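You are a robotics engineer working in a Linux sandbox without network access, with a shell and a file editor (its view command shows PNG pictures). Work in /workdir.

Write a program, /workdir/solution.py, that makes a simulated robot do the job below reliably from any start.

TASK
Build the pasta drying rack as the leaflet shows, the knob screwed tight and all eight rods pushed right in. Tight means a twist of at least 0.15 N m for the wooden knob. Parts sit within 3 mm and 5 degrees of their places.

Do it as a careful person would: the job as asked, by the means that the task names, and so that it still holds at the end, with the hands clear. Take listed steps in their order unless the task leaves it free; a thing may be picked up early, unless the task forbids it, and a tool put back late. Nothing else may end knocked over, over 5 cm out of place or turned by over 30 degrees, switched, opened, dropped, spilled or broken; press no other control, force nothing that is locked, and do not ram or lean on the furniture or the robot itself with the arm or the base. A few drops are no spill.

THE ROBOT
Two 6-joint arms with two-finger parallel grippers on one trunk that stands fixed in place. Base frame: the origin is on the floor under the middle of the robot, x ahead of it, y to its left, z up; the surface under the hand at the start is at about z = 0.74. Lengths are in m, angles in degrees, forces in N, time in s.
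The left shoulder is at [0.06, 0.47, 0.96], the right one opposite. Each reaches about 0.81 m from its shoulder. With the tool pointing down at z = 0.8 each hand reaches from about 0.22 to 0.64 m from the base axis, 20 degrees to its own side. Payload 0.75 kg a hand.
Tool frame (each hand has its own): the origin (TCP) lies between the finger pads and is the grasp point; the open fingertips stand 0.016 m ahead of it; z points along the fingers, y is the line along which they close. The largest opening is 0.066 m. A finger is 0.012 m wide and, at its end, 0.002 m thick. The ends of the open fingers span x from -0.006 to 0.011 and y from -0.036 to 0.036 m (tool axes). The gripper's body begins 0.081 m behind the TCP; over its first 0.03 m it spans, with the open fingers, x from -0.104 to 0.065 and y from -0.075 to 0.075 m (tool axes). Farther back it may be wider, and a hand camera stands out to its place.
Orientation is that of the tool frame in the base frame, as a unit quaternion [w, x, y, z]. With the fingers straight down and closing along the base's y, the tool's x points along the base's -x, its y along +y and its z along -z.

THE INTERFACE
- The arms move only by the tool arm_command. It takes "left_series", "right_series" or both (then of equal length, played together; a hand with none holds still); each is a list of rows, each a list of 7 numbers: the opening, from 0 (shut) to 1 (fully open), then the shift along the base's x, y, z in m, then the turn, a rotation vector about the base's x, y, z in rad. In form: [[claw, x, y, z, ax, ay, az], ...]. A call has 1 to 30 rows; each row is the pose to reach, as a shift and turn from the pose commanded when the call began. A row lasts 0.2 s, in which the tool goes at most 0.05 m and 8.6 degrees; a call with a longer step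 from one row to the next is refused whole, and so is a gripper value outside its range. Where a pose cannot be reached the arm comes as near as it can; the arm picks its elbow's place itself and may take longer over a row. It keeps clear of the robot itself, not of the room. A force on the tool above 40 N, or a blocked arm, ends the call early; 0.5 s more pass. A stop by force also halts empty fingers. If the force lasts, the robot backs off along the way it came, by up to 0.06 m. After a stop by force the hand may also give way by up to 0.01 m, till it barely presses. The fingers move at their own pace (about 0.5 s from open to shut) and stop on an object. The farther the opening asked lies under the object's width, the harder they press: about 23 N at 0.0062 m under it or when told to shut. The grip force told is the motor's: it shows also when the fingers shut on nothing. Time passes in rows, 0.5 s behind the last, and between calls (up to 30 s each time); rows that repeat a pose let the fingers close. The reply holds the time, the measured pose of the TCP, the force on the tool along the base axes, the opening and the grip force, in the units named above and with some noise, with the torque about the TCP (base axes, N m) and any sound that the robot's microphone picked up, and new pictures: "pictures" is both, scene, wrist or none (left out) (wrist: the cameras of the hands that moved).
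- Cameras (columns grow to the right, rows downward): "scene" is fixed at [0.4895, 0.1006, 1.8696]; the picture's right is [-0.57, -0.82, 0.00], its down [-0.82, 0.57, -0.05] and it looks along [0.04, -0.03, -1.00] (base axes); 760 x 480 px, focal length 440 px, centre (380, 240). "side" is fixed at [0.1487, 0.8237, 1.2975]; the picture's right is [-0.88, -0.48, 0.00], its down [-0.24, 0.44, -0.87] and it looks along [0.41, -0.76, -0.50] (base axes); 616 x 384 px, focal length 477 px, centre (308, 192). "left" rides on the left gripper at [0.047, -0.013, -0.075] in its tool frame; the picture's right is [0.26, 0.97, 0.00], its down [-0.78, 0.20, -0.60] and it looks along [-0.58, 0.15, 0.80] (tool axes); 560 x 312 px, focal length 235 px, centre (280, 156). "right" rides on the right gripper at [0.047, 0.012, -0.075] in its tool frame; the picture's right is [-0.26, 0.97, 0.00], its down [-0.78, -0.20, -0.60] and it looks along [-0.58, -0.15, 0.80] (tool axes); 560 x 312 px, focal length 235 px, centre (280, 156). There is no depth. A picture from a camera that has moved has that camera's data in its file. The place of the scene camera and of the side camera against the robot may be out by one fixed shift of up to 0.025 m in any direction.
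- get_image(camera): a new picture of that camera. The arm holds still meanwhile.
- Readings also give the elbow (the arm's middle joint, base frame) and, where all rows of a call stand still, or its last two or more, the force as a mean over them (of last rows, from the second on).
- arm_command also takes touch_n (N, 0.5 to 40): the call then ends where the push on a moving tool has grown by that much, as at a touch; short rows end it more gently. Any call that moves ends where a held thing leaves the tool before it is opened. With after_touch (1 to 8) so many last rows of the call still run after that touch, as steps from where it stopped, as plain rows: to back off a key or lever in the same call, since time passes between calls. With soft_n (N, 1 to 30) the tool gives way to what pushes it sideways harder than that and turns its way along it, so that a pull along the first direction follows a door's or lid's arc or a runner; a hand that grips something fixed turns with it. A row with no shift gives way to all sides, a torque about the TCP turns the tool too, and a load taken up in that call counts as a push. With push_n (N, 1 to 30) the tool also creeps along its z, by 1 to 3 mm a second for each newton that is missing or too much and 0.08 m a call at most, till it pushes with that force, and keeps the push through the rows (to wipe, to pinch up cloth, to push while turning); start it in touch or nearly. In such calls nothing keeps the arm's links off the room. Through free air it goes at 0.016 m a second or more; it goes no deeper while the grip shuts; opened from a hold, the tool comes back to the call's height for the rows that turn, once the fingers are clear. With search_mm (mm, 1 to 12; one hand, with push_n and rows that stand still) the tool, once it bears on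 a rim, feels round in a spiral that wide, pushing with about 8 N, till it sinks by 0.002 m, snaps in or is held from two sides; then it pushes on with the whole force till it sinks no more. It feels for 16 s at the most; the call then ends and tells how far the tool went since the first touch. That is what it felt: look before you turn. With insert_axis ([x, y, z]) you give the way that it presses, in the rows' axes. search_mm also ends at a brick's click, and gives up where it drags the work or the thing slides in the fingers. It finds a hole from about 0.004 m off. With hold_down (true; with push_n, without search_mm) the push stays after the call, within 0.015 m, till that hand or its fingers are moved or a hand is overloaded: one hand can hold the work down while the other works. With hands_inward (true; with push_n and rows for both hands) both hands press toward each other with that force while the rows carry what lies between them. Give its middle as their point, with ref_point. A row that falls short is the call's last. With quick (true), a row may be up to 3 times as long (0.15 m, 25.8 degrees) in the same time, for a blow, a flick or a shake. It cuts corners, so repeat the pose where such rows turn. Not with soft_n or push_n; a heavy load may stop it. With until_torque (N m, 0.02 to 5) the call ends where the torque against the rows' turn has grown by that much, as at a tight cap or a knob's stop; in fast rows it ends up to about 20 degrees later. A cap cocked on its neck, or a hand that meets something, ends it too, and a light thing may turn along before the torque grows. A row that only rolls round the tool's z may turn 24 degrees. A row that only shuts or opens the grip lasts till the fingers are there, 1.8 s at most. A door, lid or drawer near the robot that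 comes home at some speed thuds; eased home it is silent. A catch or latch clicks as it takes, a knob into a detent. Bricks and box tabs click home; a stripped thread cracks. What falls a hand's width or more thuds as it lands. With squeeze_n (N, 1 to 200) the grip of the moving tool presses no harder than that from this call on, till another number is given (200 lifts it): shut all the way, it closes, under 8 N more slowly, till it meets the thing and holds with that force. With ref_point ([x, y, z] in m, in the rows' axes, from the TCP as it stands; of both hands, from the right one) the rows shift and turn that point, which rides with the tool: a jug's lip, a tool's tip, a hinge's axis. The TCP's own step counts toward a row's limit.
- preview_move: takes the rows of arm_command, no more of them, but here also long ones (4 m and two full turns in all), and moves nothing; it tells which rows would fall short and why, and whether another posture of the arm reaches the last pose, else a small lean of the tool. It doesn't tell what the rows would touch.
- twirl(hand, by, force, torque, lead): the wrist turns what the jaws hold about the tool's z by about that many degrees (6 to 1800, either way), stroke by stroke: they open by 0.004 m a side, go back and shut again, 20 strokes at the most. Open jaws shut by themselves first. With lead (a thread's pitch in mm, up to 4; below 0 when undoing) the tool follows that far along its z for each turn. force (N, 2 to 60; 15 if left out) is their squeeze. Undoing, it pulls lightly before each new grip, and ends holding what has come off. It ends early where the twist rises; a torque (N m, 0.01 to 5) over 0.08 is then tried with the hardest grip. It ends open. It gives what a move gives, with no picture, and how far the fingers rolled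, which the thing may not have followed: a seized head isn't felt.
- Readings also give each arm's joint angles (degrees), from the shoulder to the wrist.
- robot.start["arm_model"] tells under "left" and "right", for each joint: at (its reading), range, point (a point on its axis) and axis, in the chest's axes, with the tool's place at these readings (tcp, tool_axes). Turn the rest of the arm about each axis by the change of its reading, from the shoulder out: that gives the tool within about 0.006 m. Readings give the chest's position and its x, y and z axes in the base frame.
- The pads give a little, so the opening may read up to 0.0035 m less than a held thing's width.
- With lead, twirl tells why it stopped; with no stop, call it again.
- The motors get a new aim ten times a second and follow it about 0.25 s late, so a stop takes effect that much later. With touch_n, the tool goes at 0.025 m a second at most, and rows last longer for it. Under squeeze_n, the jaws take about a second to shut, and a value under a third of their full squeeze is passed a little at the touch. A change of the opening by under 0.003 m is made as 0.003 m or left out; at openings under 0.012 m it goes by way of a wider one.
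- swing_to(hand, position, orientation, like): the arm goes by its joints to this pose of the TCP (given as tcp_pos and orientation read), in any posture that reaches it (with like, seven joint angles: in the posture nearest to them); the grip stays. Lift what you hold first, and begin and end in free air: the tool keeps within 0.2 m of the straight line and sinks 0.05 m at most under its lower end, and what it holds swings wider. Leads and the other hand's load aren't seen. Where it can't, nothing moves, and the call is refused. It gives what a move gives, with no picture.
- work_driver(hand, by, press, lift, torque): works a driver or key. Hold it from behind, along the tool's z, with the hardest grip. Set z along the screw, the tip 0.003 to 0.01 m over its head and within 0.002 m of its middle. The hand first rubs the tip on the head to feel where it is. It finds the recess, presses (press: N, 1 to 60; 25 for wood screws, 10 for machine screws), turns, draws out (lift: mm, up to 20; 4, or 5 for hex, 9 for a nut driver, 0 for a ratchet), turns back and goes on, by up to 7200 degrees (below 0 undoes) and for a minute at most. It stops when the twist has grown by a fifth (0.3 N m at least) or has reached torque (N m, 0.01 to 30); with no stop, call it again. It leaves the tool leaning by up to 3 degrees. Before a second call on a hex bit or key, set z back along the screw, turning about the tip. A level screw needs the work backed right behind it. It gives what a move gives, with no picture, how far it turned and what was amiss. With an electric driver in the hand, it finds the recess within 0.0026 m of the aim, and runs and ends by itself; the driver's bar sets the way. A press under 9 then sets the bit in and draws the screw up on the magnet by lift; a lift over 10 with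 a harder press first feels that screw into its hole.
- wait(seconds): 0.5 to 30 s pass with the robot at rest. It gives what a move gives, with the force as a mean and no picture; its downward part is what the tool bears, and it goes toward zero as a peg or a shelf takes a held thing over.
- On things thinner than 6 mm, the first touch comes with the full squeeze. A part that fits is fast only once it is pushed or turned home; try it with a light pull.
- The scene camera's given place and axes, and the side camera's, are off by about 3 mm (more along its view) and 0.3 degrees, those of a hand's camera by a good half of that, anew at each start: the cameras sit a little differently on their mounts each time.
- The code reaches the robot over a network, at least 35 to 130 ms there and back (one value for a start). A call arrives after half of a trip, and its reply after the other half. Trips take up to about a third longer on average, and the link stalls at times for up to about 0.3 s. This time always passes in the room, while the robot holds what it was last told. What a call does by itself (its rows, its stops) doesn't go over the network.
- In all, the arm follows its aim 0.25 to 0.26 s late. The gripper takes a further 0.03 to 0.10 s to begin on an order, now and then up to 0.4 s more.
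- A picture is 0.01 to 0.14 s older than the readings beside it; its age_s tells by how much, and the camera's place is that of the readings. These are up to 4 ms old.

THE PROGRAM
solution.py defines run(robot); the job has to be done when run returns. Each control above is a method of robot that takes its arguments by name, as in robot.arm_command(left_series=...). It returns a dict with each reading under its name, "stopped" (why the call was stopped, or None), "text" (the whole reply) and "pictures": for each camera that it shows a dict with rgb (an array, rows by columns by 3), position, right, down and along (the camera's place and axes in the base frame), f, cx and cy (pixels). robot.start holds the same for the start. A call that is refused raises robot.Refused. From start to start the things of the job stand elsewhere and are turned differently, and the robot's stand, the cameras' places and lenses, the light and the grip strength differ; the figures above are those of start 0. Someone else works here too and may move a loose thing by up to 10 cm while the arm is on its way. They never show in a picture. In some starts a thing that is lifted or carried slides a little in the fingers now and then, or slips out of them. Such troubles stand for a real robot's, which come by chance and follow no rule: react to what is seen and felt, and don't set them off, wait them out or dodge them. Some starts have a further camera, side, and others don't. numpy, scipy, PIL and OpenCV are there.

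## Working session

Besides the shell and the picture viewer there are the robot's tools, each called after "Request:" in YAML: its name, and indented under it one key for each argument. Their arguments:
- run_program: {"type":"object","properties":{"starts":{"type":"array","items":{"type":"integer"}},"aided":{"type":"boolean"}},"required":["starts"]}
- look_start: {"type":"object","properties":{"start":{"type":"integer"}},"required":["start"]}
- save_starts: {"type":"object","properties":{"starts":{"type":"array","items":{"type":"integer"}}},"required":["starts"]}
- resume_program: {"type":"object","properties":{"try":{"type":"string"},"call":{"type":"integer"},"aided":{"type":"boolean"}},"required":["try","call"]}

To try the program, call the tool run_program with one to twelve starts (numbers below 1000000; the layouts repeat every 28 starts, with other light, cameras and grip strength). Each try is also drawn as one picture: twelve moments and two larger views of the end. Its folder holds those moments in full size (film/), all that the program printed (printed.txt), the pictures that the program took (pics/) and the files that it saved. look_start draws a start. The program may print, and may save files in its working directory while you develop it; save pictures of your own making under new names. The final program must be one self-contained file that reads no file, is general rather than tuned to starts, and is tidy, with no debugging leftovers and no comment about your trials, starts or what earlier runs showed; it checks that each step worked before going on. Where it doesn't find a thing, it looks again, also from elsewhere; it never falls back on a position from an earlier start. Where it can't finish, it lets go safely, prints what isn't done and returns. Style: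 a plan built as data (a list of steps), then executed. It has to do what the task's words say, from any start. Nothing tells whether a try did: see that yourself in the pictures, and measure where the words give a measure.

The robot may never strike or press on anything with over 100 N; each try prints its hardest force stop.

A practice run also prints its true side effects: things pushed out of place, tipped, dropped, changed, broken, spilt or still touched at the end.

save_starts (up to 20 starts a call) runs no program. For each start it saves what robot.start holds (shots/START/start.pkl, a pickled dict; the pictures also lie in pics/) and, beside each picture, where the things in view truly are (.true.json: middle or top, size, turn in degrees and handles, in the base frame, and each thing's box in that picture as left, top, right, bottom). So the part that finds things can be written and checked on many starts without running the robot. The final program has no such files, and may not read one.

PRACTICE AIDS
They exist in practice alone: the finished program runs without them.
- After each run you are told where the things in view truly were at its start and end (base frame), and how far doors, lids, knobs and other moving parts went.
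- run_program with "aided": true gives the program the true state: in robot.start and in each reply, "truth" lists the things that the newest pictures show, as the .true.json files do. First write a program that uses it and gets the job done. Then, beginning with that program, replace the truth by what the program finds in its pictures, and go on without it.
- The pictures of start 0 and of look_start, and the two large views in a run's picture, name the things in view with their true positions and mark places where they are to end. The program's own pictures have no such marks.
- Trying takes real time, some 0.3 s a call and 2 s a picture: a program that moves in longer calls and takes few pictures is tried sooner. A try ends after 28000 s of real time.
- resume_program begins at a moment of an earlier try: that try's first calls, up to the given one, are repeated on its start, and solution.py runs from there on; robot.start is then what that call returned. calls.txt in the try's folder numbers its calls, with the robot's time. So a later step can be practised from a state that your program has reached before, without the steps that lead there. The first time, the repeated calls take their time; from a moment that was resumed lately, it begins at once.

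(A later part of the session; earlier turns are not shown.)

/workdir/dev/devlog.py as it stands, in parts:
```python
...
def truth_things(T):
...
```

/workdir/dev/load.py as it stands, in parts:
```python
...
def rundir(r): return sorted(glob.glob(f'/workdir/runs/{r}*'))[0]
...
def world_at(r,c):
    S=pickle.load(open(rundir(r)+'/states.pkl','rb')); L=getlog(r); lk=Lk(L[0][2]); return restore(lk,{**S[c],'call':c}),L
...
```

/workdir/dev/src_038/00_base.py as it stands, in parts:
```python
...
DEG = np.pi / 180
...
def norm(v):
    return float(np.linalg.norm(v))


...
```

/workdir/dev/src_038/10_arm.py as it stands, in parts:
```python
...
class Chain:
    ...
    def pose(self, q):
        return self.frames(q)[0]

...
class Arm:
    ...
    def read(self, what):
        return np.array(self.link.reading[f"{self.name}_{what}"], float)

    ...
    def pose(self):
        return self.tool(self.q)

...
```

```bash
cd /workdir; cat dev/src/55_lookout*; cat dev/load.py; cat dev/notes.py
```

```text
# ---------------------------------------------------------------- finding things, and finding them again

FOUND, SURE = 1.05, 1.15
RESTING_TILTS = {"foot": (0,), "post": (90,), "rod": (90,), "knob": (0, 74, 90, 124, 180)}
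SMALL_PARTS = ("pale hub", "dark hub", "spacer", "knob")


def restings(kind):
    """The ways in which a thing can lie on a level top, the most upright first."""
    turns = [ry(tilt * DEG) for tilt in RESTING_TILTS.get(kind, (0, 90))]
    return [Pose(-(SHAPES[kind].edges[:, 0] @ R[2]).min() * UP, R) for R in turns]


def square(point, half):
    return np.clip([point[:2] - half, point[:2] + half], *WORK_AREA)


class Lookout:
    """Keeps track of the things that lie loose on the table."""

    def __init__(self, world):
        self.world = world

    def survey(self):
        world = self.world
        world.things = {}
        for arm in world.arms.values():
            arm.rest()
            world.park(arm)
        overview = world.shoot("scene")
        groups = [(kind, {kind: Pose()}) for kind in ("leaflet", "foot")]
        groups += [("rods on rest", {f"rest {i + 1}": Pose(), **{f"rod {4 * i + j + 1}": ON_REST[j] for j in range(4)}})
                   for i in range(2)]
        groups += [(kind, {kind: Pose()}) for kind in ("spacer", "dark hub", "knob", "pale hub")]
        groups += [("post in holder", {"holder": Pose(), "post": IN_HOLDER})]
        for kind, members in groups:
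            quality, pose = Search(world.screened(world.view(overview), ()), kind).best()
            note("survey", kind, round(quality, 2), pose.p, round(pose.yaw / DEG))
            for name, offset in members.items():
                world.things[name] = Thing(name, pose @ offset)
                world.things[name].missing = quality < FOUND and kind != "leaflet"
        Calibration(world).run(overview)
        for kind, members in groups:
            things = [world.things[name] for name in members]
            if things[0].missing:
                quality, pose, _ = self.hunt(things, [(kind, Pose())])[0]
                if quality < FOUND:
                    raise Trouble(f"the {kind} is nowhere to be seen")
                for thing, offset in zip(things, members.values()):
                    thing.place, thing.missing = pose @ offset, False

    def heights(self, places):
        """The height of what a thing would lie on at each of the places."""
        heights, points = np.full(len(places), TABLE), np.c_[places, np.full(len(places), TABLE)]
        for kind, half, top in (("rest", (0.065, 0.08), ROD_REST_HEIGHT - ROD_RADIUS), ("foot", FOOT_HALF, FOOT_HEIGHT)):
            for thing in self.world.all(kind):
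                heights[np.all(np.abs(thing.pose.local(points)[:, :2]) < half, 1) & (not thing.missing)] = TABLE + top
        return heights

    def search(self, view, things, ways, area=WORK_AREA):
        """How well the likeliest of the ways (kind, resting) suits the view, its pose and its kind."""
        view = self.world.screened(view, [other for other in self.world.things.values()
                                          if other.kind == "rest" or any(map(other.rests_on, things))])
        found = [(*Search(view, kind, resting).best(area, self.heights), kind) for kind, resting in ways]
        note("search", view.name, [(kind, round(q, 2), pose.p.round(3).tolist()) for q, pose, kind in found])
        return max(found, key=lambda each: each[0])

    def sights(self, spot, azimuths, distance):
        """Views of the spot from these sides, as far as a free hand has room for them."""
        world = self.world
        arms = sorted(world.free_arms(), key=lambda arm: norm(arm.chain.shoulder - spot))
        for arm, azimuth in itertools.product(arms, azimuths):
            shot = world.sight(arm, spot, azimuth, 15, 0, distance)
            if shot:
                yield world.view(shot)

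    def hunt(self, things, ways):
        """Searches from above, then with the hands' cameras; gives the likeliest finds, the best first."""
        world, last, found = self.world, things[0].pose.p * (1, 1, 0) + TABLE * UP, []
        for arm in world.arms.values():
            world.park(arm)
        view = world.look("scene")
        for _ in range(3):
            found.append(self.search(view, things, ways))
            view.solids = view.solids + placed(found[-1][1], SHAPES[found[-1][2]].bulk)
        grid = [np.array([x, y, TABLE]) for x in (0.4, 0.7) for y in (-0.42, -0.14, 0.14, 0.42)]
        spots = [(pose.p, 0.04) for quality, pose, _ in found if quality > 0.85]
        spots += [(spot, 0.22) for spot in [last] + sorted(grid, key=lambda spot: norm(spot - last))]
        for spot, half in spots:
            for view in itertools.islice(self.sights(spot, (0, -30, 30), 0.22), 1):
                found.append(self.search(view, things, ways, square(spot, half)))
                if found[-1][0] > SURE:
                    return found[-1:]
        return sorted(found, key=lambda each: -each[0])[:4]

    def scrutinise(self, thing):
        """Finds out from two sides how a fallen part lies, perhaps leaning on something; tells whether it is there."""
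        world, first = self.world, thing.place
        body, half = max(thing.shape.bulk, key=lambda box: box[1].prod())
        views = list(itertools.islice(self.sights(first(body.p), (-35, 35, 0), 0.09 + 1.5 * half.max()), 2))
        if not views:
            return False
        places = [first] + [self.search(view, [thing], [(thing.kind, resting)], square(first.p, 0.02 + half.max()))[1]
                            for view in views for resting in restings(thing.kind)]
        places += [place.swung(place(body.p), np.pi * UP) for place in places if thing.kind in ("post", "knob")]
        for wide, count in ((6, 4), (4, 2), (2, 1)):
            fits = []
            for place in places:
                thing.place = place
                fits.append(world.locate(views, [thing], wide))
            fits.sort(key=lambda fit: -fit.score)
            places = [fit.places[thing] for fit in fits[:count]]
            note("scrutinise", wide, [(round(fit.score), round(fit.match.get(thing.name, 0), 2), round(fit.places[thing].lean / DEG), round(heading(fit.places[thing].R[:, 2]) / DEG)) for fit in fits[:5] if fit.score > 0])
        there = fits[0].match.get(thing.name, 0) > 0.56 and fits[0].score > 20
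        thing.place = places[0] if there else first
        note("scrutinised", thing.name, there, len(views), thing.pose(body.p).round(3).tolist(), round(thing.pose.lean / DEG), truth_of(world, thing.name))
        return there

    def retrieve(self, thing):
        """Finds a thing that was moved or has fallen."""
        things, ways, yaw = [thing], [(thing.kind, resting) for resting in restings(thing.kind)[:2]], thing.pose.yaw
        if thing.kind == "post":
            things, ways = things + self.world.all("holder"), ways + [("post in holder", Pose())]
        for quality, pose, kind in self.hunt(things, ways):
            thing.place, thing.tumbled = pose, kind not in ("foot", "post in holder")
            if kind in (*SMALL_PARTS, "post") and self.scrutinise(thing) or quality > FOUND:
                break
        else:
            raise Trouble(f"the {thing.name} is nowhere to be seen")
        if kind == "post in holder":
            things[1].place, thing.place = pose, pose @ IN_HOLDER
        if kind == "foot":
            thing.place = pose @ Pose(R=rz(yaw - pose.yaw - wrap(yaw - pose.yaw, np.pi / 2)))
        thing.missing = False

    def review(self):
        """Looks from above whether the loose parts are still where they were, and finds those that are not."""
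        world = self.world
        view = world.look("scene")
        for thing in world.things.values():
            if thing.carrier is None and thing.kind in COLOURS and thing.kind not in ("leaflet", "rod"):
                standing = thing.kind == "post" and not thing.tumbled
                things = [world.things["holder"], thing] if standing else [thing]
                pose = things[0].pose
                screened = world.screened(view, [other for other in world.things.values() if any(map(other.rests_on, things))])
                search = Search(screened, "post in holder" if standing else thing.kind, Pose(R=pose.R) if thing.tumbled else Pose())
                if not thing.missing and search.shown(pose.p) > 0.9:
                    quality = search.best(square(pose.p, 0.012), lambda places: pose.p[2])[0]
                    note("review", thing.name, round(quality, 2))
                    thing.missing = quality < 0.8
        for thing in world.things.values():
            if thing.missing:
                self.retrieve(thing)
import glob,sys
for _f in sorted(glob.glob('/workdir/dev/src/[0-8]*.py'))+['/workdir/dev/devlog.py']: exec(compile(open(_f).read(),_f,'exec'))
import json
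def note(*a): print(*a)
def dec(p):
    if 'rgb' not in p: p['rgb']=cv2.imdecode(np.frombuffer(p['png'],np.uint8),1)
    return p
def sheet(ims,cols,out='/workdir/pics/m1.png'):
    h=max(i.shape[0] for i in ims);w=max(i.shape[1] for i in ims);S=np.zeros((h*((len(ims)+cols-1)//cols),w*cols,3),np.uint8)
    for k,i in enumerate(ims): S[k//cols*h:k//cols*h+i.shape[0],k%cols*w:k%cols*w+i.shape[1]]=i
    cv2.imwrite(out,S)
class Lk:
    def __init__(s,st): s.reading=dict(st)
def rundir(r): return sorted(glob.glob(f'/workdir/runs/{r}*'))[0]
def getlog(r): return pickle.load(open(rundir(r)+'/log.pkl','rb'))
def world_at(r,c):
    S=pickle.load(open(rundir(r)+'/states.pkl','rb')); L=getlog(r); lk=Lk(L[0][2]); return restore(lk,{**S[c],'call':c}),L
def view_at(W,L,i,cam=None):
    for n,k,r in L[:i+1]: W.link.reading.update(r)
    cam=cam or L[i][1].get('camera') or list(L[i][2]['pictures'])[0]
    return W.view(Shot(W,cam,dec(L[i][2]['pictures'][cam])))
def true_world(k):
    st=pickle.load(open(f'/workdir/shots/{k}/start.pkl','rb')); W=World(Lk(st)); TT={}
    for f in glob.glob(f'/workdir/shots/{k}/pics/*.true.json'):
        for t in json.load(open(f))['things']: TT[t['name'],tuple(t['centre'])]=t
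    T=truth_things([t for t in TT.values() if t['name']!='leaflet'])
    W.things={n:Thing(n,P) for n,P in T.items() if n in SHAPES or n[:3] in('rod','res')}
    return W
# nt.py run a b [regex to drop]
import sys,re,glob
f=sorted(glob.glob(f'/workdir/runs/{sys.argv[1]}*'))[0]+'/notes.txt'; a,b=int(sys.argv[2]),int(sys.argv[3]); drop=sys.argv[4] if len(sys.argv)>4 else 'CHECKPOINT'
for l in open(f):
    m=re.match(r'\[(\d+)\]',l)
    if m and a<=int(m[1])<=b and not re.search(drop,l):
        l=re.sub(r'np\.(float64|str_)\(([^)]*)\)',r'\2',l.rstrip()); l=re.sub(r'(\d\.\d{3})\d+',r'\1',l); l=re.sub(r"[',]","",l); l=re.sub(r' +',' ',l); l=re.sub(r'(?<![\d.])(-?)0\.',r'\1.',l)
        if 'locate' in l: l=re.sub(r'(?<=\)) (spacer|post|pale hub|dark hub|foot): \(([.\d]+) (\d+) \[[^\]]*\]\)',r' \1:\2',l)
        print(l[:200])
```

```bash
cd /workdir; for s in 260 261 262 270 271; do echo "== $s"; grep -E 'STEP push|fetch rod|shift rod' runs/038_start$s/notes.txt | cut -c1-120 | head -18; done; python3 dev/notes.py 038_start260 590 622 'CHECKPOINT|locate' | tail -30
```

```text
== 260
[429] STEP push rod 1 into the pale hub 881.2 104
[429] fetch rod 4 0.2 left [ -8.22   0.   -23.61] 10
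[511] STEP push rod 2 into the pale hub 1033.1 127
[511] fetch rod 7 1.4 right [-8.34 -0.   27.74] 20
[574] STEP push rod 3 into the pale hub 1167.5 144
[574] fetch rod 2 11.5 left [-8.32  0.   27.74] 20
[621] STEP push rod 4 into the pale hub 1244.0 154
[621] shift rod 5
[630] shift rod 6
[635] shift rod 6
[640] shift rod 5
[645] shift rod 5
[650] shift rod 5
== 261
[399] STEP push rod 1 into the pale hub 767.7 92
[399] fetch rod 4 0.1 left [ -8.23  -0.   -23.61] 10
[443] STEP push rod 2 into the pale hub 849.1 104
[443] fetch rod 8 0.1 right [-8.24 -0.   23.61] 10
[477] STEP push rod 3 into the pale hub 908.2 112
[477] fetch rod 3 0.1 left [ -8.25   0.   -23.61] 10
[512] STEP push rod 4 into the pale hub 972.6 122
[512] fetch rod 7 0.1 right [-8.21  0.   23.61] 10
[572] STEP push rod 1 into the dark hub 1067.1 142
[572] fetch rod 2 0.1 left [ -8.22   0.   -23.61] 10
[603] fetch rod 2 0.9 left [-8.24  0.    1.39] 10
[646] STEP push rod 2 into the dark hub 1198.7 160
[646] fetch rod 1 0.1 left [ -8.22   0.   -23.61] 10
[678] STEP push rod 3 into the dark hub 1254.0 168
[678] shift rod 6
[687] shift rod 5
[692] shift rod 5
[697] shift rod 6
== 262
[430] STEP push rod 1 into the pale hub 870.4 101
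[430] fetch rod 1 0.0 left [ -8.3   -0.   -22.26] 20
[471] STEP push rod 2 into the pale hub 947.9 110
[471] fetch rod 7 0.1 right [ -8.24   0.   -23.61] 10
[512] STEP push rod 3 into the pale hub 1028.7 120
[512] fetch rod 2 0.1 left [-8.22  0.   23.61] 10
[559] STEP push rod 4 into the pale hub 1106.8 131
[559] fetch rod 8 0.1 right [ -8.24   0.   -23.61] 10
[592] STEP push rod 1 into the dark hub 1164.7 140
[592] fetch rod 3 0.1 left [-8.25 -0.   23.61] 10
[663] STEP push rod 2 into the dark hub 1282.2 160
[663] shift rod 6
[672] shift rod 5
[677] shift rod 5
[682] shift rod 6
[687] shift rod 5
[692] shift rod 5
== 270
[415] STEP push rod 1 into the pale hub 830.3 94
[415] fetch rod 1 0.1 left [-8.27  0.   23.61] 10
[460] STEP push rod 2 into the pale hub 918.7 106
[460] fetch rod 8 0.0 right [ -8.34  -0.   -22.26] 20
[569] STEP push rod 3 into the pale hub 1092.1 139
[569] fetch rod 2 0.1 left [-8.25  0.   23.61] 10
[652] STEP push rod 4 into the pale hub 1221.2 163
[652] fetch rod 7 0.0 right [ -8.29  -0.   -22.26] 20
[718] STEP push rod 1 into the dark hub 1335.9 175
[718] fetch rod 3 0.1 left [-8.23  0.   23.61] 10
[766] STEP push rod 2 into the dark hub 1426.0 189
[766] fetch rod 4 0.1 left [-8.23 -0.   23.61] 10
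[808] STEP push rod 3 into the dark hub 1498.7 198
[808] shift rod 6
[817] shift rod 6
[822] shift rod 5
[827] shift rod 6
[832] shift rod 6
== 271
[447] STEP push rod 1 into the pale hub 876.4 114
[447] fetch rod 1 0.0 left [ -8.33   0.   -22.26] 20
[493] STEP push rod 2 into the pale hub 954.7 125
[493] fetch rod 8 0.0 right [-8.33 -0.   22.26] 20
[551] STEP push rod 3 into the pale hub 1048.5 137
[551] fetch rod 2 0.2 left [ -8.26  -0.   -23.61] 10
[663] STEP push rod 4 into the pale hub 1228.1 168
[663] fetch rod 7 3.9 right [-8.23 -0.   26.39] 10
[694] STEP push rod 1 into the dark hub 1284.3 176
[694] fetch rod 3 0.2 left [ -8.24   0.   -23.61] 10
[734] STEP push rod 2 into the dark hub 1350.9 186
[734] fetch rod 4 7.1 left [-8.22  0.   26.39] 10
[778] STEP push rod 3 into the dark hub 1441.5 197
[778] shift rod 6
[786] shift rod 5
[791] shift rod 5
[796] shift rod 6
[801] shift rod 6
[593] ends rod 2 -1 .7 False
[593] misfit 22.3 .2 1.3 39 ([.318 .231 .945] -107.0 90) ([.448 .192 .88] -106.0 0)
[600] settle 2 [-.41 -.81 -.72]
[602] misfit 4.0 1.3 .2 21 ([.335 .225 .945] -106.0 88) ([.448 .192 .88] -106.0 0)
[605] settle 0 [ .18 -.09 -.44]
[607] misfit 3.8 .3 .3 21 ([.335 .226 .946] -106.0 88) ([.448 .192 .88] -106.0 0)
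[610] enter 0 True -2.0 .3 .2 2.7 ([.347 .222 .946] -106.0 88) ([.452 .191 .88] -105.0 2)
[613] enter 1 True -6.4 .8 .4 -.4 ([.349 .222 .945] -106.0 88) ([.451 .192 .88] -106.0 1)
[616] pushed [.3 .59 .06] .8 ([.36 .219 .945] -106.0 88) ([.452 .191 .88] -106.0 2)
[621] gauge rod 2 .85 .15 98.3
[621] shortfall rod 2 [.34 .14 2.52] True ([.354 .219 .938] -106.0 93) ([.449 .192 .942] -105.0 0)
[621] STEP push rod 4 into the pale hub 1244.0 154
[621] shift rod 5
[621] TROUBLE the rod 5 is out of reach
```

```bash
cd /workdir; cat dev/src/50_calibrate*; cat dev/src/40_world*
```

```text
# ---------------------------------------------------------------- finding the arms' and cameras' errors

ZERO_SPREAD = np.array([1.2, 0.6, 0.6, 3.0, 1.8, 3.0]) * DEG
ARM_SPREAD = np.r_[ZERO_SPREAD, np.full(3, 0.003)]
OVERHEAD_SPREAD = spread(13, 13, 0.35, 0.35)


def lying(thing, across, spin):
    """A guess that lets the thing slide and turn on the table."""
    return Guess(thing.pose, terms=[(Unknown(spread(across, 0.05, 0.02, spin)), carried(Pose(R=thing.pose.R)))])


def by_arm_errors(arm, view):
    """How the hand camera's pose changes with the joints' zeros and the arm's place."""
    camera = view.camera
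    J = np.c_[arm.chain.jacobian(view.joints[arm.name], camera.p - arm.shift), np.eye(6, 3)]
    return np.kron(np.eye(2), camera.R.T) @ J


class Calibration:
    """Looks at the things with all cameras and finds what makes the pictures agree."""

    SIGHTS = [("foot", 0, 10, 0, 0.24), ("rest", 0, 15, 0, 0.2), ("foot", 25, 35, -30, 0.17),
              ("foot", -30, 30, 70, 0.2), ("foot", -35, 45, 150, 0.22), ("rest", -20, 5, -80, 0.17),
              ("rest", 30, 30, 40, 0.2), ("rest", 0, 40, 150, 0.22), ("foot", 0, 20, -60, 0.28)]

    def __init__(self, world):
        self.world, self.shots = world, []
        self.marks = [thing for thing in world.things.values() if thing.kind not in ("leaflet", "rest") and not thing.missing]
        self.doubt = np.diag(np.r_[ARM_SPREAD, ARM_SPREAD, 0.013, 0.013] ** 2)

    def find_mount(self, hand, shots):
        """The hand camera's place, from the fingers in its pictures."""
        mount = Guess(self.world.told_mounts[hand], spread(1.6, 3.0, 0.17, 0.17))
        sightings = [(View(shot.picture, mount.base), mount, [("fingers", finger_shape(shot.openings[hand]), Guess(Pose()))])
                     for shot in shots]
        if Fit(sightings).search().match.get("fingers", 0) > 0.4:
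            self.world.mounts[hand] = mount.pose()

    def locate_camera(self, shot):
        """Searches for the things in one picture and learns from it; tells whether they were there."""
        world, arm = self.world, self.world.arms[shot.name]
        view = world.view(shot)
        H = np.zeros((6, 20))
        first = 9 * HANDS.index(arm.name)
        H[:, first:first + 9] = by_arm_errors(arm, view)
        H[:3, 18:] = -view.camera.R.T[:, :2]
        noise = np.diag(spread(2.5, 4, 0.5, 0.4) ** 2)
        step, root = Unknown(np.ones(6)), np.linalg.cholesky(H @ self.doubt @ H.T + noise)
        camera = Guess(view.camera, terms=[(step, root)])
        Fit([world.sighting(view, camera, {thing: Guess(thing.pose) for thing in self.marks})]).search(6)
        fit = Fit([world.sighting(view, camera, {thing: lying(thing, 3, 2) for thing in self.marks})])
        fit.refine((6, 4, 3, 2))
        note("cal view", shot.name, round(fit.score), step.value, {str(k): round(v, 2) for k, v in fit.match.items()})
        keep_fit(fit, "cal")
        if fit.score < 40:
            return False
        gain = self.doubt @ H.T @ np.linalg.inv(H @ self.doubt @ H.T + noise + root @ step.doubt @ root.T)
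        change = gain @ root @ step.value
        self.doubt -= gain @ H @ self.doubt
        for i, each in enumerate(world.arms.values()):
            each.correct(change[9 * i:9 * i + 9])
        world.overhead = world.overhead.shifted((*change[18:], 0))
        for thing in world.things.values():
            thing.place = thing.place.shifted((*change[18:], 0))
        return True

    def adjust(self, reaches):
        """Fits the arms' errors, the overhead camera and the things to all pictures at once."""
        world = self.world
        errors = {hand: Unknown(ARM_SPREAD) for hand in HANDS}
        for hand, arm in world.arms.items():
            errors[hand].expected = -np.r_[arm.zero, arm.shift]
        overhead = Guess(world.overhead, OVERHEAD_SPREAD)
        overhead.own.expected = world.overhead.step_to(camera_pose(self.shots[0].picture))
        guesses = {thing: lying(thing, 4, 3) for thing in self.marks}
        sightings = []
        for view in map(world.view, self.shots):
            camera = overhead if view.name == "scene" else Guess(
                view.camera, VIEW_JITTER, terms=[(errors[view.name], by_arm_errors(world.arms[view.name], view))])
            shown = {thing: guess for thing, guess in guesses.items() if view.name in HANDS or thing.kind != "rod"}
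            sightings.append(world.sighting(view, camera, shown))
        Fit(sightings).refine(reaches)
        for hand, arm in world.arms.items():
            arm.correct(errors[hand].value)
        before, world.overhead = world.overhead, overhead.pose()
        for thing in world.things.values():
            ray = world.overhead.R @ before.local(thing.pose.p)
            seen = Pose(world.overhead.p + ray * (thing.pose.p[2] - world.overhead.p[2]) / ray[2], thing.pose.R)
            thing.place = guesses[thing].pose() if thing in guesses else seen
        note("adjust", {h: ((a.zero / DEG).round(2).tolist(), (a.shift * 1e3).round(1).tolist()) for h, a in world.arms.items()})

    def run(self, overview):
        world = self.world
        self.shots = [overview]
        for arm in world.arms.values():
            shots = [world.shoot(arm.name)]
            self.find_mount(arm.name, shots)
            for kind, *direction in self.SIGHTS:
                if sum(shot.name == arm.name for shot in self.shots) < 6:
                    point = min((thing.pose.p for thing in world.all(kind)), key=lambda p: norm(p - arm.chain.shoulder))
                    shot = world.sight(arm, point, *direction)
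                    shots += [shot] if shot else []
                    self.shots += [shot] if shot and self.locate_camera(shot) else []
            self.find_mount(arm.name, shots)
            world.park(arm)
            if sum(shot.name == arm.name for shot in self.shots) < 3:
                raise Trouble(f"the {arm.name} camera does not find the parts")
            self.adjust((8, 6, 4, 3, 2))
        self.adjust((4, 3, 2, 2))


# ---------------------------------------------------------------- what the robot knows of the room

TABLE = 0.74
FURNITURE = [span((100, 1400), (-1200, 1200), (300, 1000 * TABLE)), span((-300, 190), (-700, 700), (300, 850))]
VIEW_JITTER, VIEW_ERROR = spread(0.6, 0.6, 0.13, 0.13), spread(3, 3, 0.45, 0.45)
GRIP_DEPTH = 0.008
PLAY = {"post": spread(0.2, 0.4, 0.7, 1.0), "pale hub": spread(0.25, 0.4, 0.5, 1.2), "dark hub": spread(0.25, 0.5, 0.5, 1.2),
        "spacer": spread(0.25, 0.4, 0.5, 1.2), "knob": spread(0.5, 2, 2, 0)}
DROOP = 2.3 * DEG
FAINTNESS = {"knob": 0.08}


def camera_pose(picture):
    U, _, V = np.linalg.svd(np.array([picture["right"], picture["down"], picture["along"]], float).T)
    return Pose(picture["position"], U @ V)


def bulk_of(things):
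    return [box for thing in things for box in placed(thing.pose, thing.shape.bulk)]


class Thing:
    """A thing on the table, or carried by a hand or another thing, from which its place then counts."""

    def __init__(self, name, place):
        self.name, self.place, self.carrier, self.seat = name, place, None, None
        self.missing, self.tumbled, self.entered, self.order = False, False, False, None
        self.kind = name.rstrip("0123456789 ")
        self.shape = SHAPES[self.kind]

    @property
    def pose(self):
        return self.place if self.carrier is None else self.carrier.pose @ self.place

    @property
    def arm(self):
        return self.carrier if isinstance(self.carrier, Arm) else None

    def rests_on(self, other):
        return self is other or isinstance(self.carrier, Thing) and self.carrier.rests_on(other)

    def pose_in(self, view):
        return view.tools[self.arm.name] @ self.place if self.arm else self.pose

    def hand_over(self, carrier, seat=None):
        pose = self.pose
        self.carrier, self.seat, self.entered = carrier, seat, False
        self.place = pose if carrier is None else carrier.pose.inv() @ pose

    def lose(self):
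        self.hand_over(None)
        self.missing = True

    def freedom(self, wide):
        """The unknown of its place, and how that moves it; 'wide' widens the ways in which it can slide."""
        if self.arm:
            swivel = 2.0 * wide if self.kind == "knob" else 0.7
            slide = 0.05 if self.entered else 1.5 * wide
            unknown = Unknown(np.r_[np.array([slide, 0.5, slide]) / 1000, np.array([swivel, 1.5 * wide, swivel]) * DEG])
            return unknown, carried(self.place.shifted(-GRIP_DEPTH * UP))
        spin = min(wide * max(1.0, 0.05 / self.shape.bulk[0][1].max()), 15)
        if self.kind == "foot":
            unknown, change = Unknown(spread(2 * wide, 1.5, 0.4, spin)), carried(Pose(R=self.place.R))
            resting = Pose((*self.place.p[:2], TABLE), rz(self.place.yaw))
        elif self.carrier is None:
            height, tip = (2 * wide, 1.5 * wide) if self.tumbled else (0.8, 0.7 if self.kind == "post" else 0.3)
            return Unknown(spread(2 * wide, height, tip, spin)), carried(Pose(R=self.place.R))
        elif self.kind == "rod":
            out, down = unit(self.seat.p * (1, 1, 0)), -np.sign(self.carrier.pose.R[2, 2]) * UP
            tip = Pose(self.seat.p - out * ROD_LENGTH / 2, np.c_[down, np.cross(out, down), out])
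            unknown = Unknown(np.r_[np.array([0.3, 0.2, 2 * wide]) / 1000, np.array([1.5, 0.7, 0]) * DEG])
            change, resting = carried(tip.inv() @ self.seat), tip @ Pose(R=ry(DROOP)) @ tip.inv() @ self.seat
        else:
            unknown = Unknown(PLAY[self.kind] * ((1, 1, 1, wide, wide, 1) if self.kind == "post" else (1, 1, wide, 1, 1, 1)))
            change, resting = np.eye(6), self.seat
        unknown.expected = np.linalg.solve(change, self.place.step_to(resting))
        return unknown, change


class Shot:
    """A picture with the joint readings of its moment."""

    def __init__(self, world, name, picture):
        self.name, self.picture = name, picture
        self.joints = {hand: arm.read_q() for hand, arm in world.arms.items()}
        self.openings = {hand: arm.opening for hand, arm in world.arms.items()}
        if name in HANDS:
            chain, q = world.arms[name].chain, self.joints[name]
            tool, read = camera_pose(picture) @ world.told_mounts[name].inv(), chain.pose(q)
            J = chain.jacobian(q, read.p)
            miss = np.r_[tool.p - read.p, rotvec(tool.R @ read.R.T)]
            self.joints[name] = q + J.T @ np.linalg.solve(J @ J.T + 1e-4 * np.eye(6), miss)


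class World:
    """Where the cameras and the things are."""

    def __init__(self, link):
        self.link = link
        self.arms = {hand: Arm(link, hand) for hand in HANDS}
        pictures = link.reading["pictures"]
        self.told_mounts = {hand: arm.read_pose().inv() @ camera_pose(pictures[hand]) for hand, arm in self.arms.items()}
        self.mounts = dict(self.told_mounts)
        self.overhead = camera_pose(pictures["scene"])
        self.things = {}

    def all(self, kind):
        return [thing for thing in self.things.values() if thing.kind == kind]

    def nearest_arm(self, point):
        return min(self.arms.values(), key=lambda arm: norm(arm.chain.shoulder - point))

    def other(self, arm):
        return next(other for other in self.arms.values() if other is not arm)

    def held(self, arm):
        return [thing for thing in self.things.values() if thing.arm is arm]

    def free_arms(self):
        return [arm for arm in self.arms.values() if not self.held(arm)]

    def shoot(self, name):
        return Shot(self, name, self.link.call("get_image", camera=name)["pictures"][name])

    def view(self, shot):
        """The shot as the present calibration explains it."""
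        joints = {hand: shot.joints[hand] + arm.zero for hand, arm in self.arms.items()}
        tools = {hand: arm.chain.pose(joints[hand]).shifted(arm.shift) for hand, arm in self.arms.items()}
        view = View(shot.picture, tools[shot.name] @ self.mounts[shot.name] if shot.name in HANDS else self.overhead)
        view.name, view.tools, view.joints = shot.name, tools, joints
        for hand, arm in self.arms.items():
            if hand == shot.name:
                view.mask_fingers(tools[hand], shot.openings[hand])
            else:
                view.solids += arm_boxes(arm, joints[hand], shot.openings[hand])
        return view

    def look(self, name):
        return self.view(self.shoot(name))

    def screened(self, view, sought):
        """The view in which all things but the sought ones only hide what is behind them."""
        view = copy.copy(view)
        view.solids = view.solids + [box for thing in self.things.values() if thing not in sought and not thing.missing
                                     for box in placed(thing.pose_in(view), thing.shape.solids)]
        return view

    def sighting(self, view, camera, guesses):
        return self.screened(view, guesses), camera, [(thing.name, thing.shape, guess) for thing, guess in guesses.items()]

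    def locate(self, views, things, wide=1.0):
        """Fits the things to the views, as the first view's arm has it; the fit's 'places' are the result."""
        things = list(things)
        for thing in things:
            if isinstance(thing.carrier, Thing) and thing.carrier not in things:
                things.append(thing.carrier)
        guesses = {thing: Guess(thing.place, terms=[thing.freedom(wide)]) for thing in things}
        for thing, guess in guesses.items():
            guess.parent = guesses.get(thing.carrier)
        sightings = []
        for view in views:
            here = {thing: Guess(thing.place, None, Guess(view.tools[thing.arm.name]), guess.terms) if thing.arm else guess
                    for thing, guess in guesses.items()}
            near = view.name == views[0].name and norm(view.camera.p - views[0].camera.p) < 0.05
            error = None if view is views[0] else VIEW_JITTER if near else VIEW_ERROR
            sightings.append(self.sighting(view, Guess(view.camera, error), here))
        fit = Fit(sightings).search()
        fit.places = {thing: guess.relative() for thing, guess in guesses.items()}
        note("locate", [v.name for v in views], wide, {t.name: (round(fit.match.get(t.name, 0), 2), round(fit.seen.get(t.name, 0)), (g.terms[0][0].value / spread(1, 1, 1, 1)).round(1).tolist()) for t, g in guesses.items()})
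        keep_fit(fit, "locate")
        return fit

    def see(self, views, wanted, others=(), wides=(1.0, 4.0), witnessed=False, least=0.5):
        """Updates the things' places; tells whether the wanted ones were found and, if 'witnessed', one of the others."""
        best, bar = None, 0.0
        for wide in wides:
            fit = self.locate(views, [*wanted, *others], wide)
            matches = [fit.match[thing.name] + FAINTNESS.get(thing.kind, 0) if fit.seen.get(thing.name, 0) > 10 else 0
                       for thing in [*wanted, *others]]
            matches = matches[:len(wanted)] + ([max(matches[len(wanted):])] if witnessed else [])
            if min(matches) > least and sum(matches) > bar:
                best, bar = fit, sum(matches) + 0.08
            if best and min(matches) > 0.68:
                break
        if best:
            for thing, place in best.places.items():
                if thing in wanted or thing.kind != "rod":
                    thing.place = place
            for view, (_, camera, _) in zip(views, best.sightings):
                view.camera = camera.pose()
        return best is not None

    def find_ends(self, views, rod):
        """Shifts a rod along its axis if the views clearly show its ends elsewhere."""
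        steps = np.arange(-125, 126) / 1000
        evidence = sum(rod_evidence(self.screened(view, [rod]), rod.pose_in(view), steps) for view in views)
        scores = np.convolve(evidence, np.abs(steps[40:-40]) <= ROD_LENGTH / 2, "valid")
        shifts = steps[85:-85]
        gains = scores - scores[shifts == 0] - 50 * np.abs(shifts)
        shift = shifts[gains.argmax()]
        note("ends", rod.name, round(shift * 1e3), round(gains.max(), 1), gains.max() > 2.5 + 280 * abs(shift))
        if gains.max() > 2.5 + 280 * abs(shift):
            rod.place = rod.place @ Pose(shift * UP)

    def gauge(self, views, rod):
        """Updates a rod in its hub from views of the rack; tells whether they show how far it stands out."""
        unknown, change = rod.freedom(3)
        guess = Guess(rod.place, None, Guess(rod.carrier.pose), [(unknown, change)])
        fit = Fit([self.sighting(view, Guess(view.camera), {rod: guess}) for view in views]).search()
        note("gauge", rod.name, round(fit.match.get(rod.name, 0), 2), round(np.sqrt(unknown.doubt[2, 2]) * 1e3, 2), round(norm(guess.relative().p[:2]) * 1e3, 1))
        keep_fit(fit, "gauge")
        if fit.match.get(rod.name, 0) < 0.5:
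            return False
        rod.place = guess.relative()
        return unknown.doubt[2, 2] < 0.00065 ** 2

    def obstacles(self, arm, ignore=(), other_at=None):
        """Boxes round all that the arm has to keep clear of."""
        other = self.other(arm)
        boxes = FURNITURE + bulk_of(thing for thing in self.things.values() if not thing.arm and thing not in ignore)
        for q in [other.aim] if other_at is None else other_at:
            boxes += [(at, half + 0.006) for at, half in arm_boxes(other, q, other.opening)]
            boxes += [box for thing in self.held(other) for box in placed(other.tool(q) @ thing.place, thing.shape.bulk)]
        return boxes

    def space(self, arm, ignore=(), opening=None, other_at=None):
        load = [box for thing in self.held(arm) if thing not in ignore for box in placed(thing.place, thing.shape.bulk)]
        return Space(arm, arm.opening if opening is None else opening, self.obstacles(arm, ignore, other_at), load)

    def travel(self, arm, q):
        """Moves the arm to the joint angles, and the other arm out of its way first."""
        if np.abs(q - arm.aim).max() < 0.1 * DEG:
            return
        if self.space(arm).gap(q) < min(0.012, self.space(arm, other_at=[]).gap(q)):
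            self.park(self.other(arm))
        try:
            path = self.space(arm).route(arm.aim, q)
        except Trouble:
            self.park(self.other(arm))
            path = self.space(arm).route(arm.aim, q)
        self.space(arm).travel(path)

    def park(self, arm):
        """Draws the arm back to its own side, out of the overhead camera's way."""
        pose = Pose((0.27, arm.chain.shoulder[1] * 1.1, 1.08), tool_axes(-arm.chain.sense * 15 * DEG, 30 * DEG))
        q, space = arm.solve(pose), self.space(arm)
        if np.abs(q - arm.aim).max() > 6 * DEG:
            space.travel(space.route(arm.aim, q))

    def sight(self, arm, point, azimuth, tilt, roll, distance):
        """Takes a picture with the hand's camera from about this direction, or None where the arm has no room."""
        space, side = self.space(arm), arm.chain.sense
        for farther, steeper in itertools.product((0, 0.04, 0.08), (0, 12, 24, 36)):
            R = tool_axes(heading(point - arm.chain.shoulder) + side * azimuth * DEG, (tilt + steeper) * DEG, side * roll * DEG)
            q = arm.posture(Pose(point - R @ (-0.04, 0, distance + farther), R))
            if space.allows(q) and q[4] > 20 * DEG and space.gap(q) > 0.05:
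                self.travel(arm, q)
                return self.shoot(arm.name)
        return None
```

```bash
cd /workdir; cat > /tmp/b.py <<'E'
exec(open('/workdir/dev/load.py').read())
for run in ['038_start260','038_start261','038_start262','038_start270','038_start271','038_start263']:
    S=pickle.load(open(rundir(run)+'/states.pkl','rb'))
    ks=sorted(S)
    W,L=world_at(run,ks[0])
    T=None
    for n,k,r in L:
        if 'truth' in r and any(t['name'].startswith('rod') for t in r['truth']):
            T=truth_things([t for t in r['truth'] if t['name']!='leaflet']); break
    print(run,ks[0])
    for n in ['rest 1','rest 2']+[f'rod {i}' for i in range(1,9)]:
        t=W.things[n]
        near=min((P for m,P in T.items() if m[:3]==n[:3]),key=lambda P:norm(P.p-t.pose.p))
        print('  ',n,t.pose.p.round(4),round(t.pose.lean/DEG,1),((t.pose.p-near.p)*1e3).round(1),t.missing,t.tumbled)
E
python3 /tmp/b.py
```

```text
038_start260 38
   rest 1 [0.49 0.38 0.74] 0.0 [ 6.3 -3.9  0. ] False False
   rest 2 [ 0.39 -0.18  0.74] 0.0 [ 3.2 -6.7  0. ] False False
   rod 1 [0.49 0.44 0.76] 90.0 [ 2.4 -3.4 -0. ] False False
   rod 2 [0.49 0.4  0.76] 90.0 [ 2.1 -3.4  0. ] False False
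   rod 3 [0.49 0.36 0.76] 90.0 [ 1.8 -3.5  0. ] False False
   rod 4 [0.49 0.32 0.76] 90.0 [ 1.6 -3.6  0. ] False False
   rod 5 [ 0.38 -0.14  0.76] 90.0 [  2.  -17.6  -0. ] False False
   rod 6 [ 0.39 -0.16  0.76] 90.0 [ 0.7 -3.8  0. ] False False
   rod 7 [ 0.39 -0.2   0.76] 90.0 [ 0.1 -8.4  0. ] False False
   rod 8 [ 0.4  -0.24  0.76] 90.0 [ 1.9 -5.7 -0. ] False False
038_start261 42
   rest 1 [0.43 0.34 0.74] 0.0 [-5.1  1.8  0. ] False False
   rest 2 [ 0.44 -0.26  0.74] 0.0 [2.2 1.2 0. ] False False
   rod 1 [0.44 0.4  0.76] 90.0 [-2.8  3.   0. ] False False
   rod 2 [0.44 0.36 0.76] 90.0 [-3.4  2.   0. ] False False
   rod 3 [0.43 0.32 0.76] 90.0 [-3.6  1.8 -0. ] False False
   rod 4 [0.43 0.28 0.76] 90.0 [-2.9  1.7  0. ] False False
   rod 5 [ 0.46 -0.31  0.76] 90.0 [-5.6  6.2 -0. ] False False
   rod 6 [ 0.45 -0.28  0.76] 90.0 [-1.1 -1.6  0. ] False False
   rod 7 [ 0.43 -0.24  0.76] 90.0 [-2.2  1.4  0. ] False False
   rod 8 [ 0.42 -0.2   0.76] 90.0 [-2.5  1.8 -0. ] False False
038_start262 40
   rest 1 [0.41 0.28 0.74] 0.0 [ 7.1 -2.7  0. ] False False
   rest 2 [ 0.48 -0.34  0.74] 0.0 [-0.7 -6.1  0. ] False False
   rod 1 [0.41 0.22 0.76] 90.0 [ 5.8 -2.8  0. ] False False
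   rod 2 [0.41 0.26 0.76] 90.0 [ 6.2 -2.8  0. ] False False
   rod 3 [0.41 0.3  0.76] 90.0 [ 6.7 -2.8 -0. ] False False
   rod 4 [0.41 0.34 0.76] 90.0 [ 7.2 -2.6 -0. ] False False
   rod 5 [ 0.49 -0.28  0.76] 90.0 [  1.2 -13.4   0. ] False False
   rod 6 [ 0.49 -0.32  0.76] 90.0 [ 0.6 -5.1  0. ] False False
   rod 7 [ 0.48 -0.35  0.76] 90.0 [ 0.8 -5.  -0. ] False False
   rod 8 [ 0.48 -0.4   0.76] 90.0 [ 0.6 -5.1  0. ] False False
038_start270 42
   rest 1 [0.45 0.34 0.74] 0.0 [1.5 1.1 0. ] False False
   rest 2 [ 0.44 -0.27  0.74] 0.0 [-8.2  2.7  0. ] False False
   rod 1 [0.44 0.28 0.76] 90.0 [-1.6  3.1 -0. ] False False
   rod 2 [0.44 0.32 0.76] 90.0 [-1.4  3.6 -0. ] False False
   rod 3 [0.45 0.36 0.76] 90.0 [-2.   3.1  0. ] False False
   rod 4 [0.46 0.4  0.76] 90.0 [-1.6  3.5  0. ] False False
   rod 5 [ 0.44 -0.32  0.76] 90.0 [-0.4  6.  -0. ] False False
   rod 6 [ 0.45 -0.29  0.76] 90.0 [-2.1 -0.5  0. ] False False
   rod 7 [ 0.45 -0.25  0.76] 90.0 [-2.6  2.8  0.1] False False
   rod 8 [ 0.45 -0.21  0.76] 90.0 [-8.3  4.2  0. ] False False
038_start271 41
   rest 1 [0.38 0.3  0.74] 0.0 [ 5.7 -0.4  0. ] False False
   rest 2 [ 0.42 -0.29  0.74] 0.0 [ 2.7 -0.7  0. ] False False
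   rod 1 [0.37 0.24 0.76] 90.0 [ 1.4 -1.1  0. ] False False
   rod 2 [0.37 0.28 0.76] 90.0 [ 1.4 -1.2 -0. ] False False
   rod 3 [0.37 0.32 0.76] 90.0 [ 1.4 -1.1 -0. ] False False
   rod 4 [0.38 0.36 0.76] 90.0 [ 1.7 -1.   0. ] False False
   rod 5 [ 0.41 -0.35  0.76] 90.0 [ 4.6  5.6 -0. ] False False
   rod 6 [ 0.41 -0.31  0.76] 90.0 [ 2.6 -1.2  0. ] False False
   rod 7 [ 0.42 -0.27  0.76] 90.0 [ 2.5 -1.2  0. ] False False
   rod 8 [ 0.43 -0.24  0.76] 90.0 [ 2.5 -1.2  0. ] False False
038_start263 41
   rest 1 [0.49 0.28 0.74] 0.0 [ 4.3 -2.6  0. ] False False
   rest 2 [ 0.42 -0.28  0.74] 0.0 [ 1.6 -3.1  0. ] False False
   rod 1 [0.46 0.23 0.76] 90.0 [ 1.8 -1.4  0. ] False False
   rod 2 [0.48 0.26 0.76] 90.0 [ 1.8 -1.6  0. ] False False
   rod 3 [0.49 0.3  0.76] 90.0 [ 1.9 -0.9 -0. ] False False
   rod 4 [0.51 0.34 0.76] 90.0 [ 2.  -1.1 -0. ] False False
   rod 5 [ 0.41 -0.34  0.76] 90.0 [ 0.7 -1.   0. ] False False
   rod 6 [ 0.42 -0.3   0.76] 90.0 [ 0.4 -0.9 -0. ] False False
   rod 7 [ 0.42 -0.26  0.76] 90.0 [ 0.8 -1.   0. ] False False
   rod 8 [ 0.42 -0.22  0.76] 90.0 [ 0.3 -1.3  0. ] False False
```

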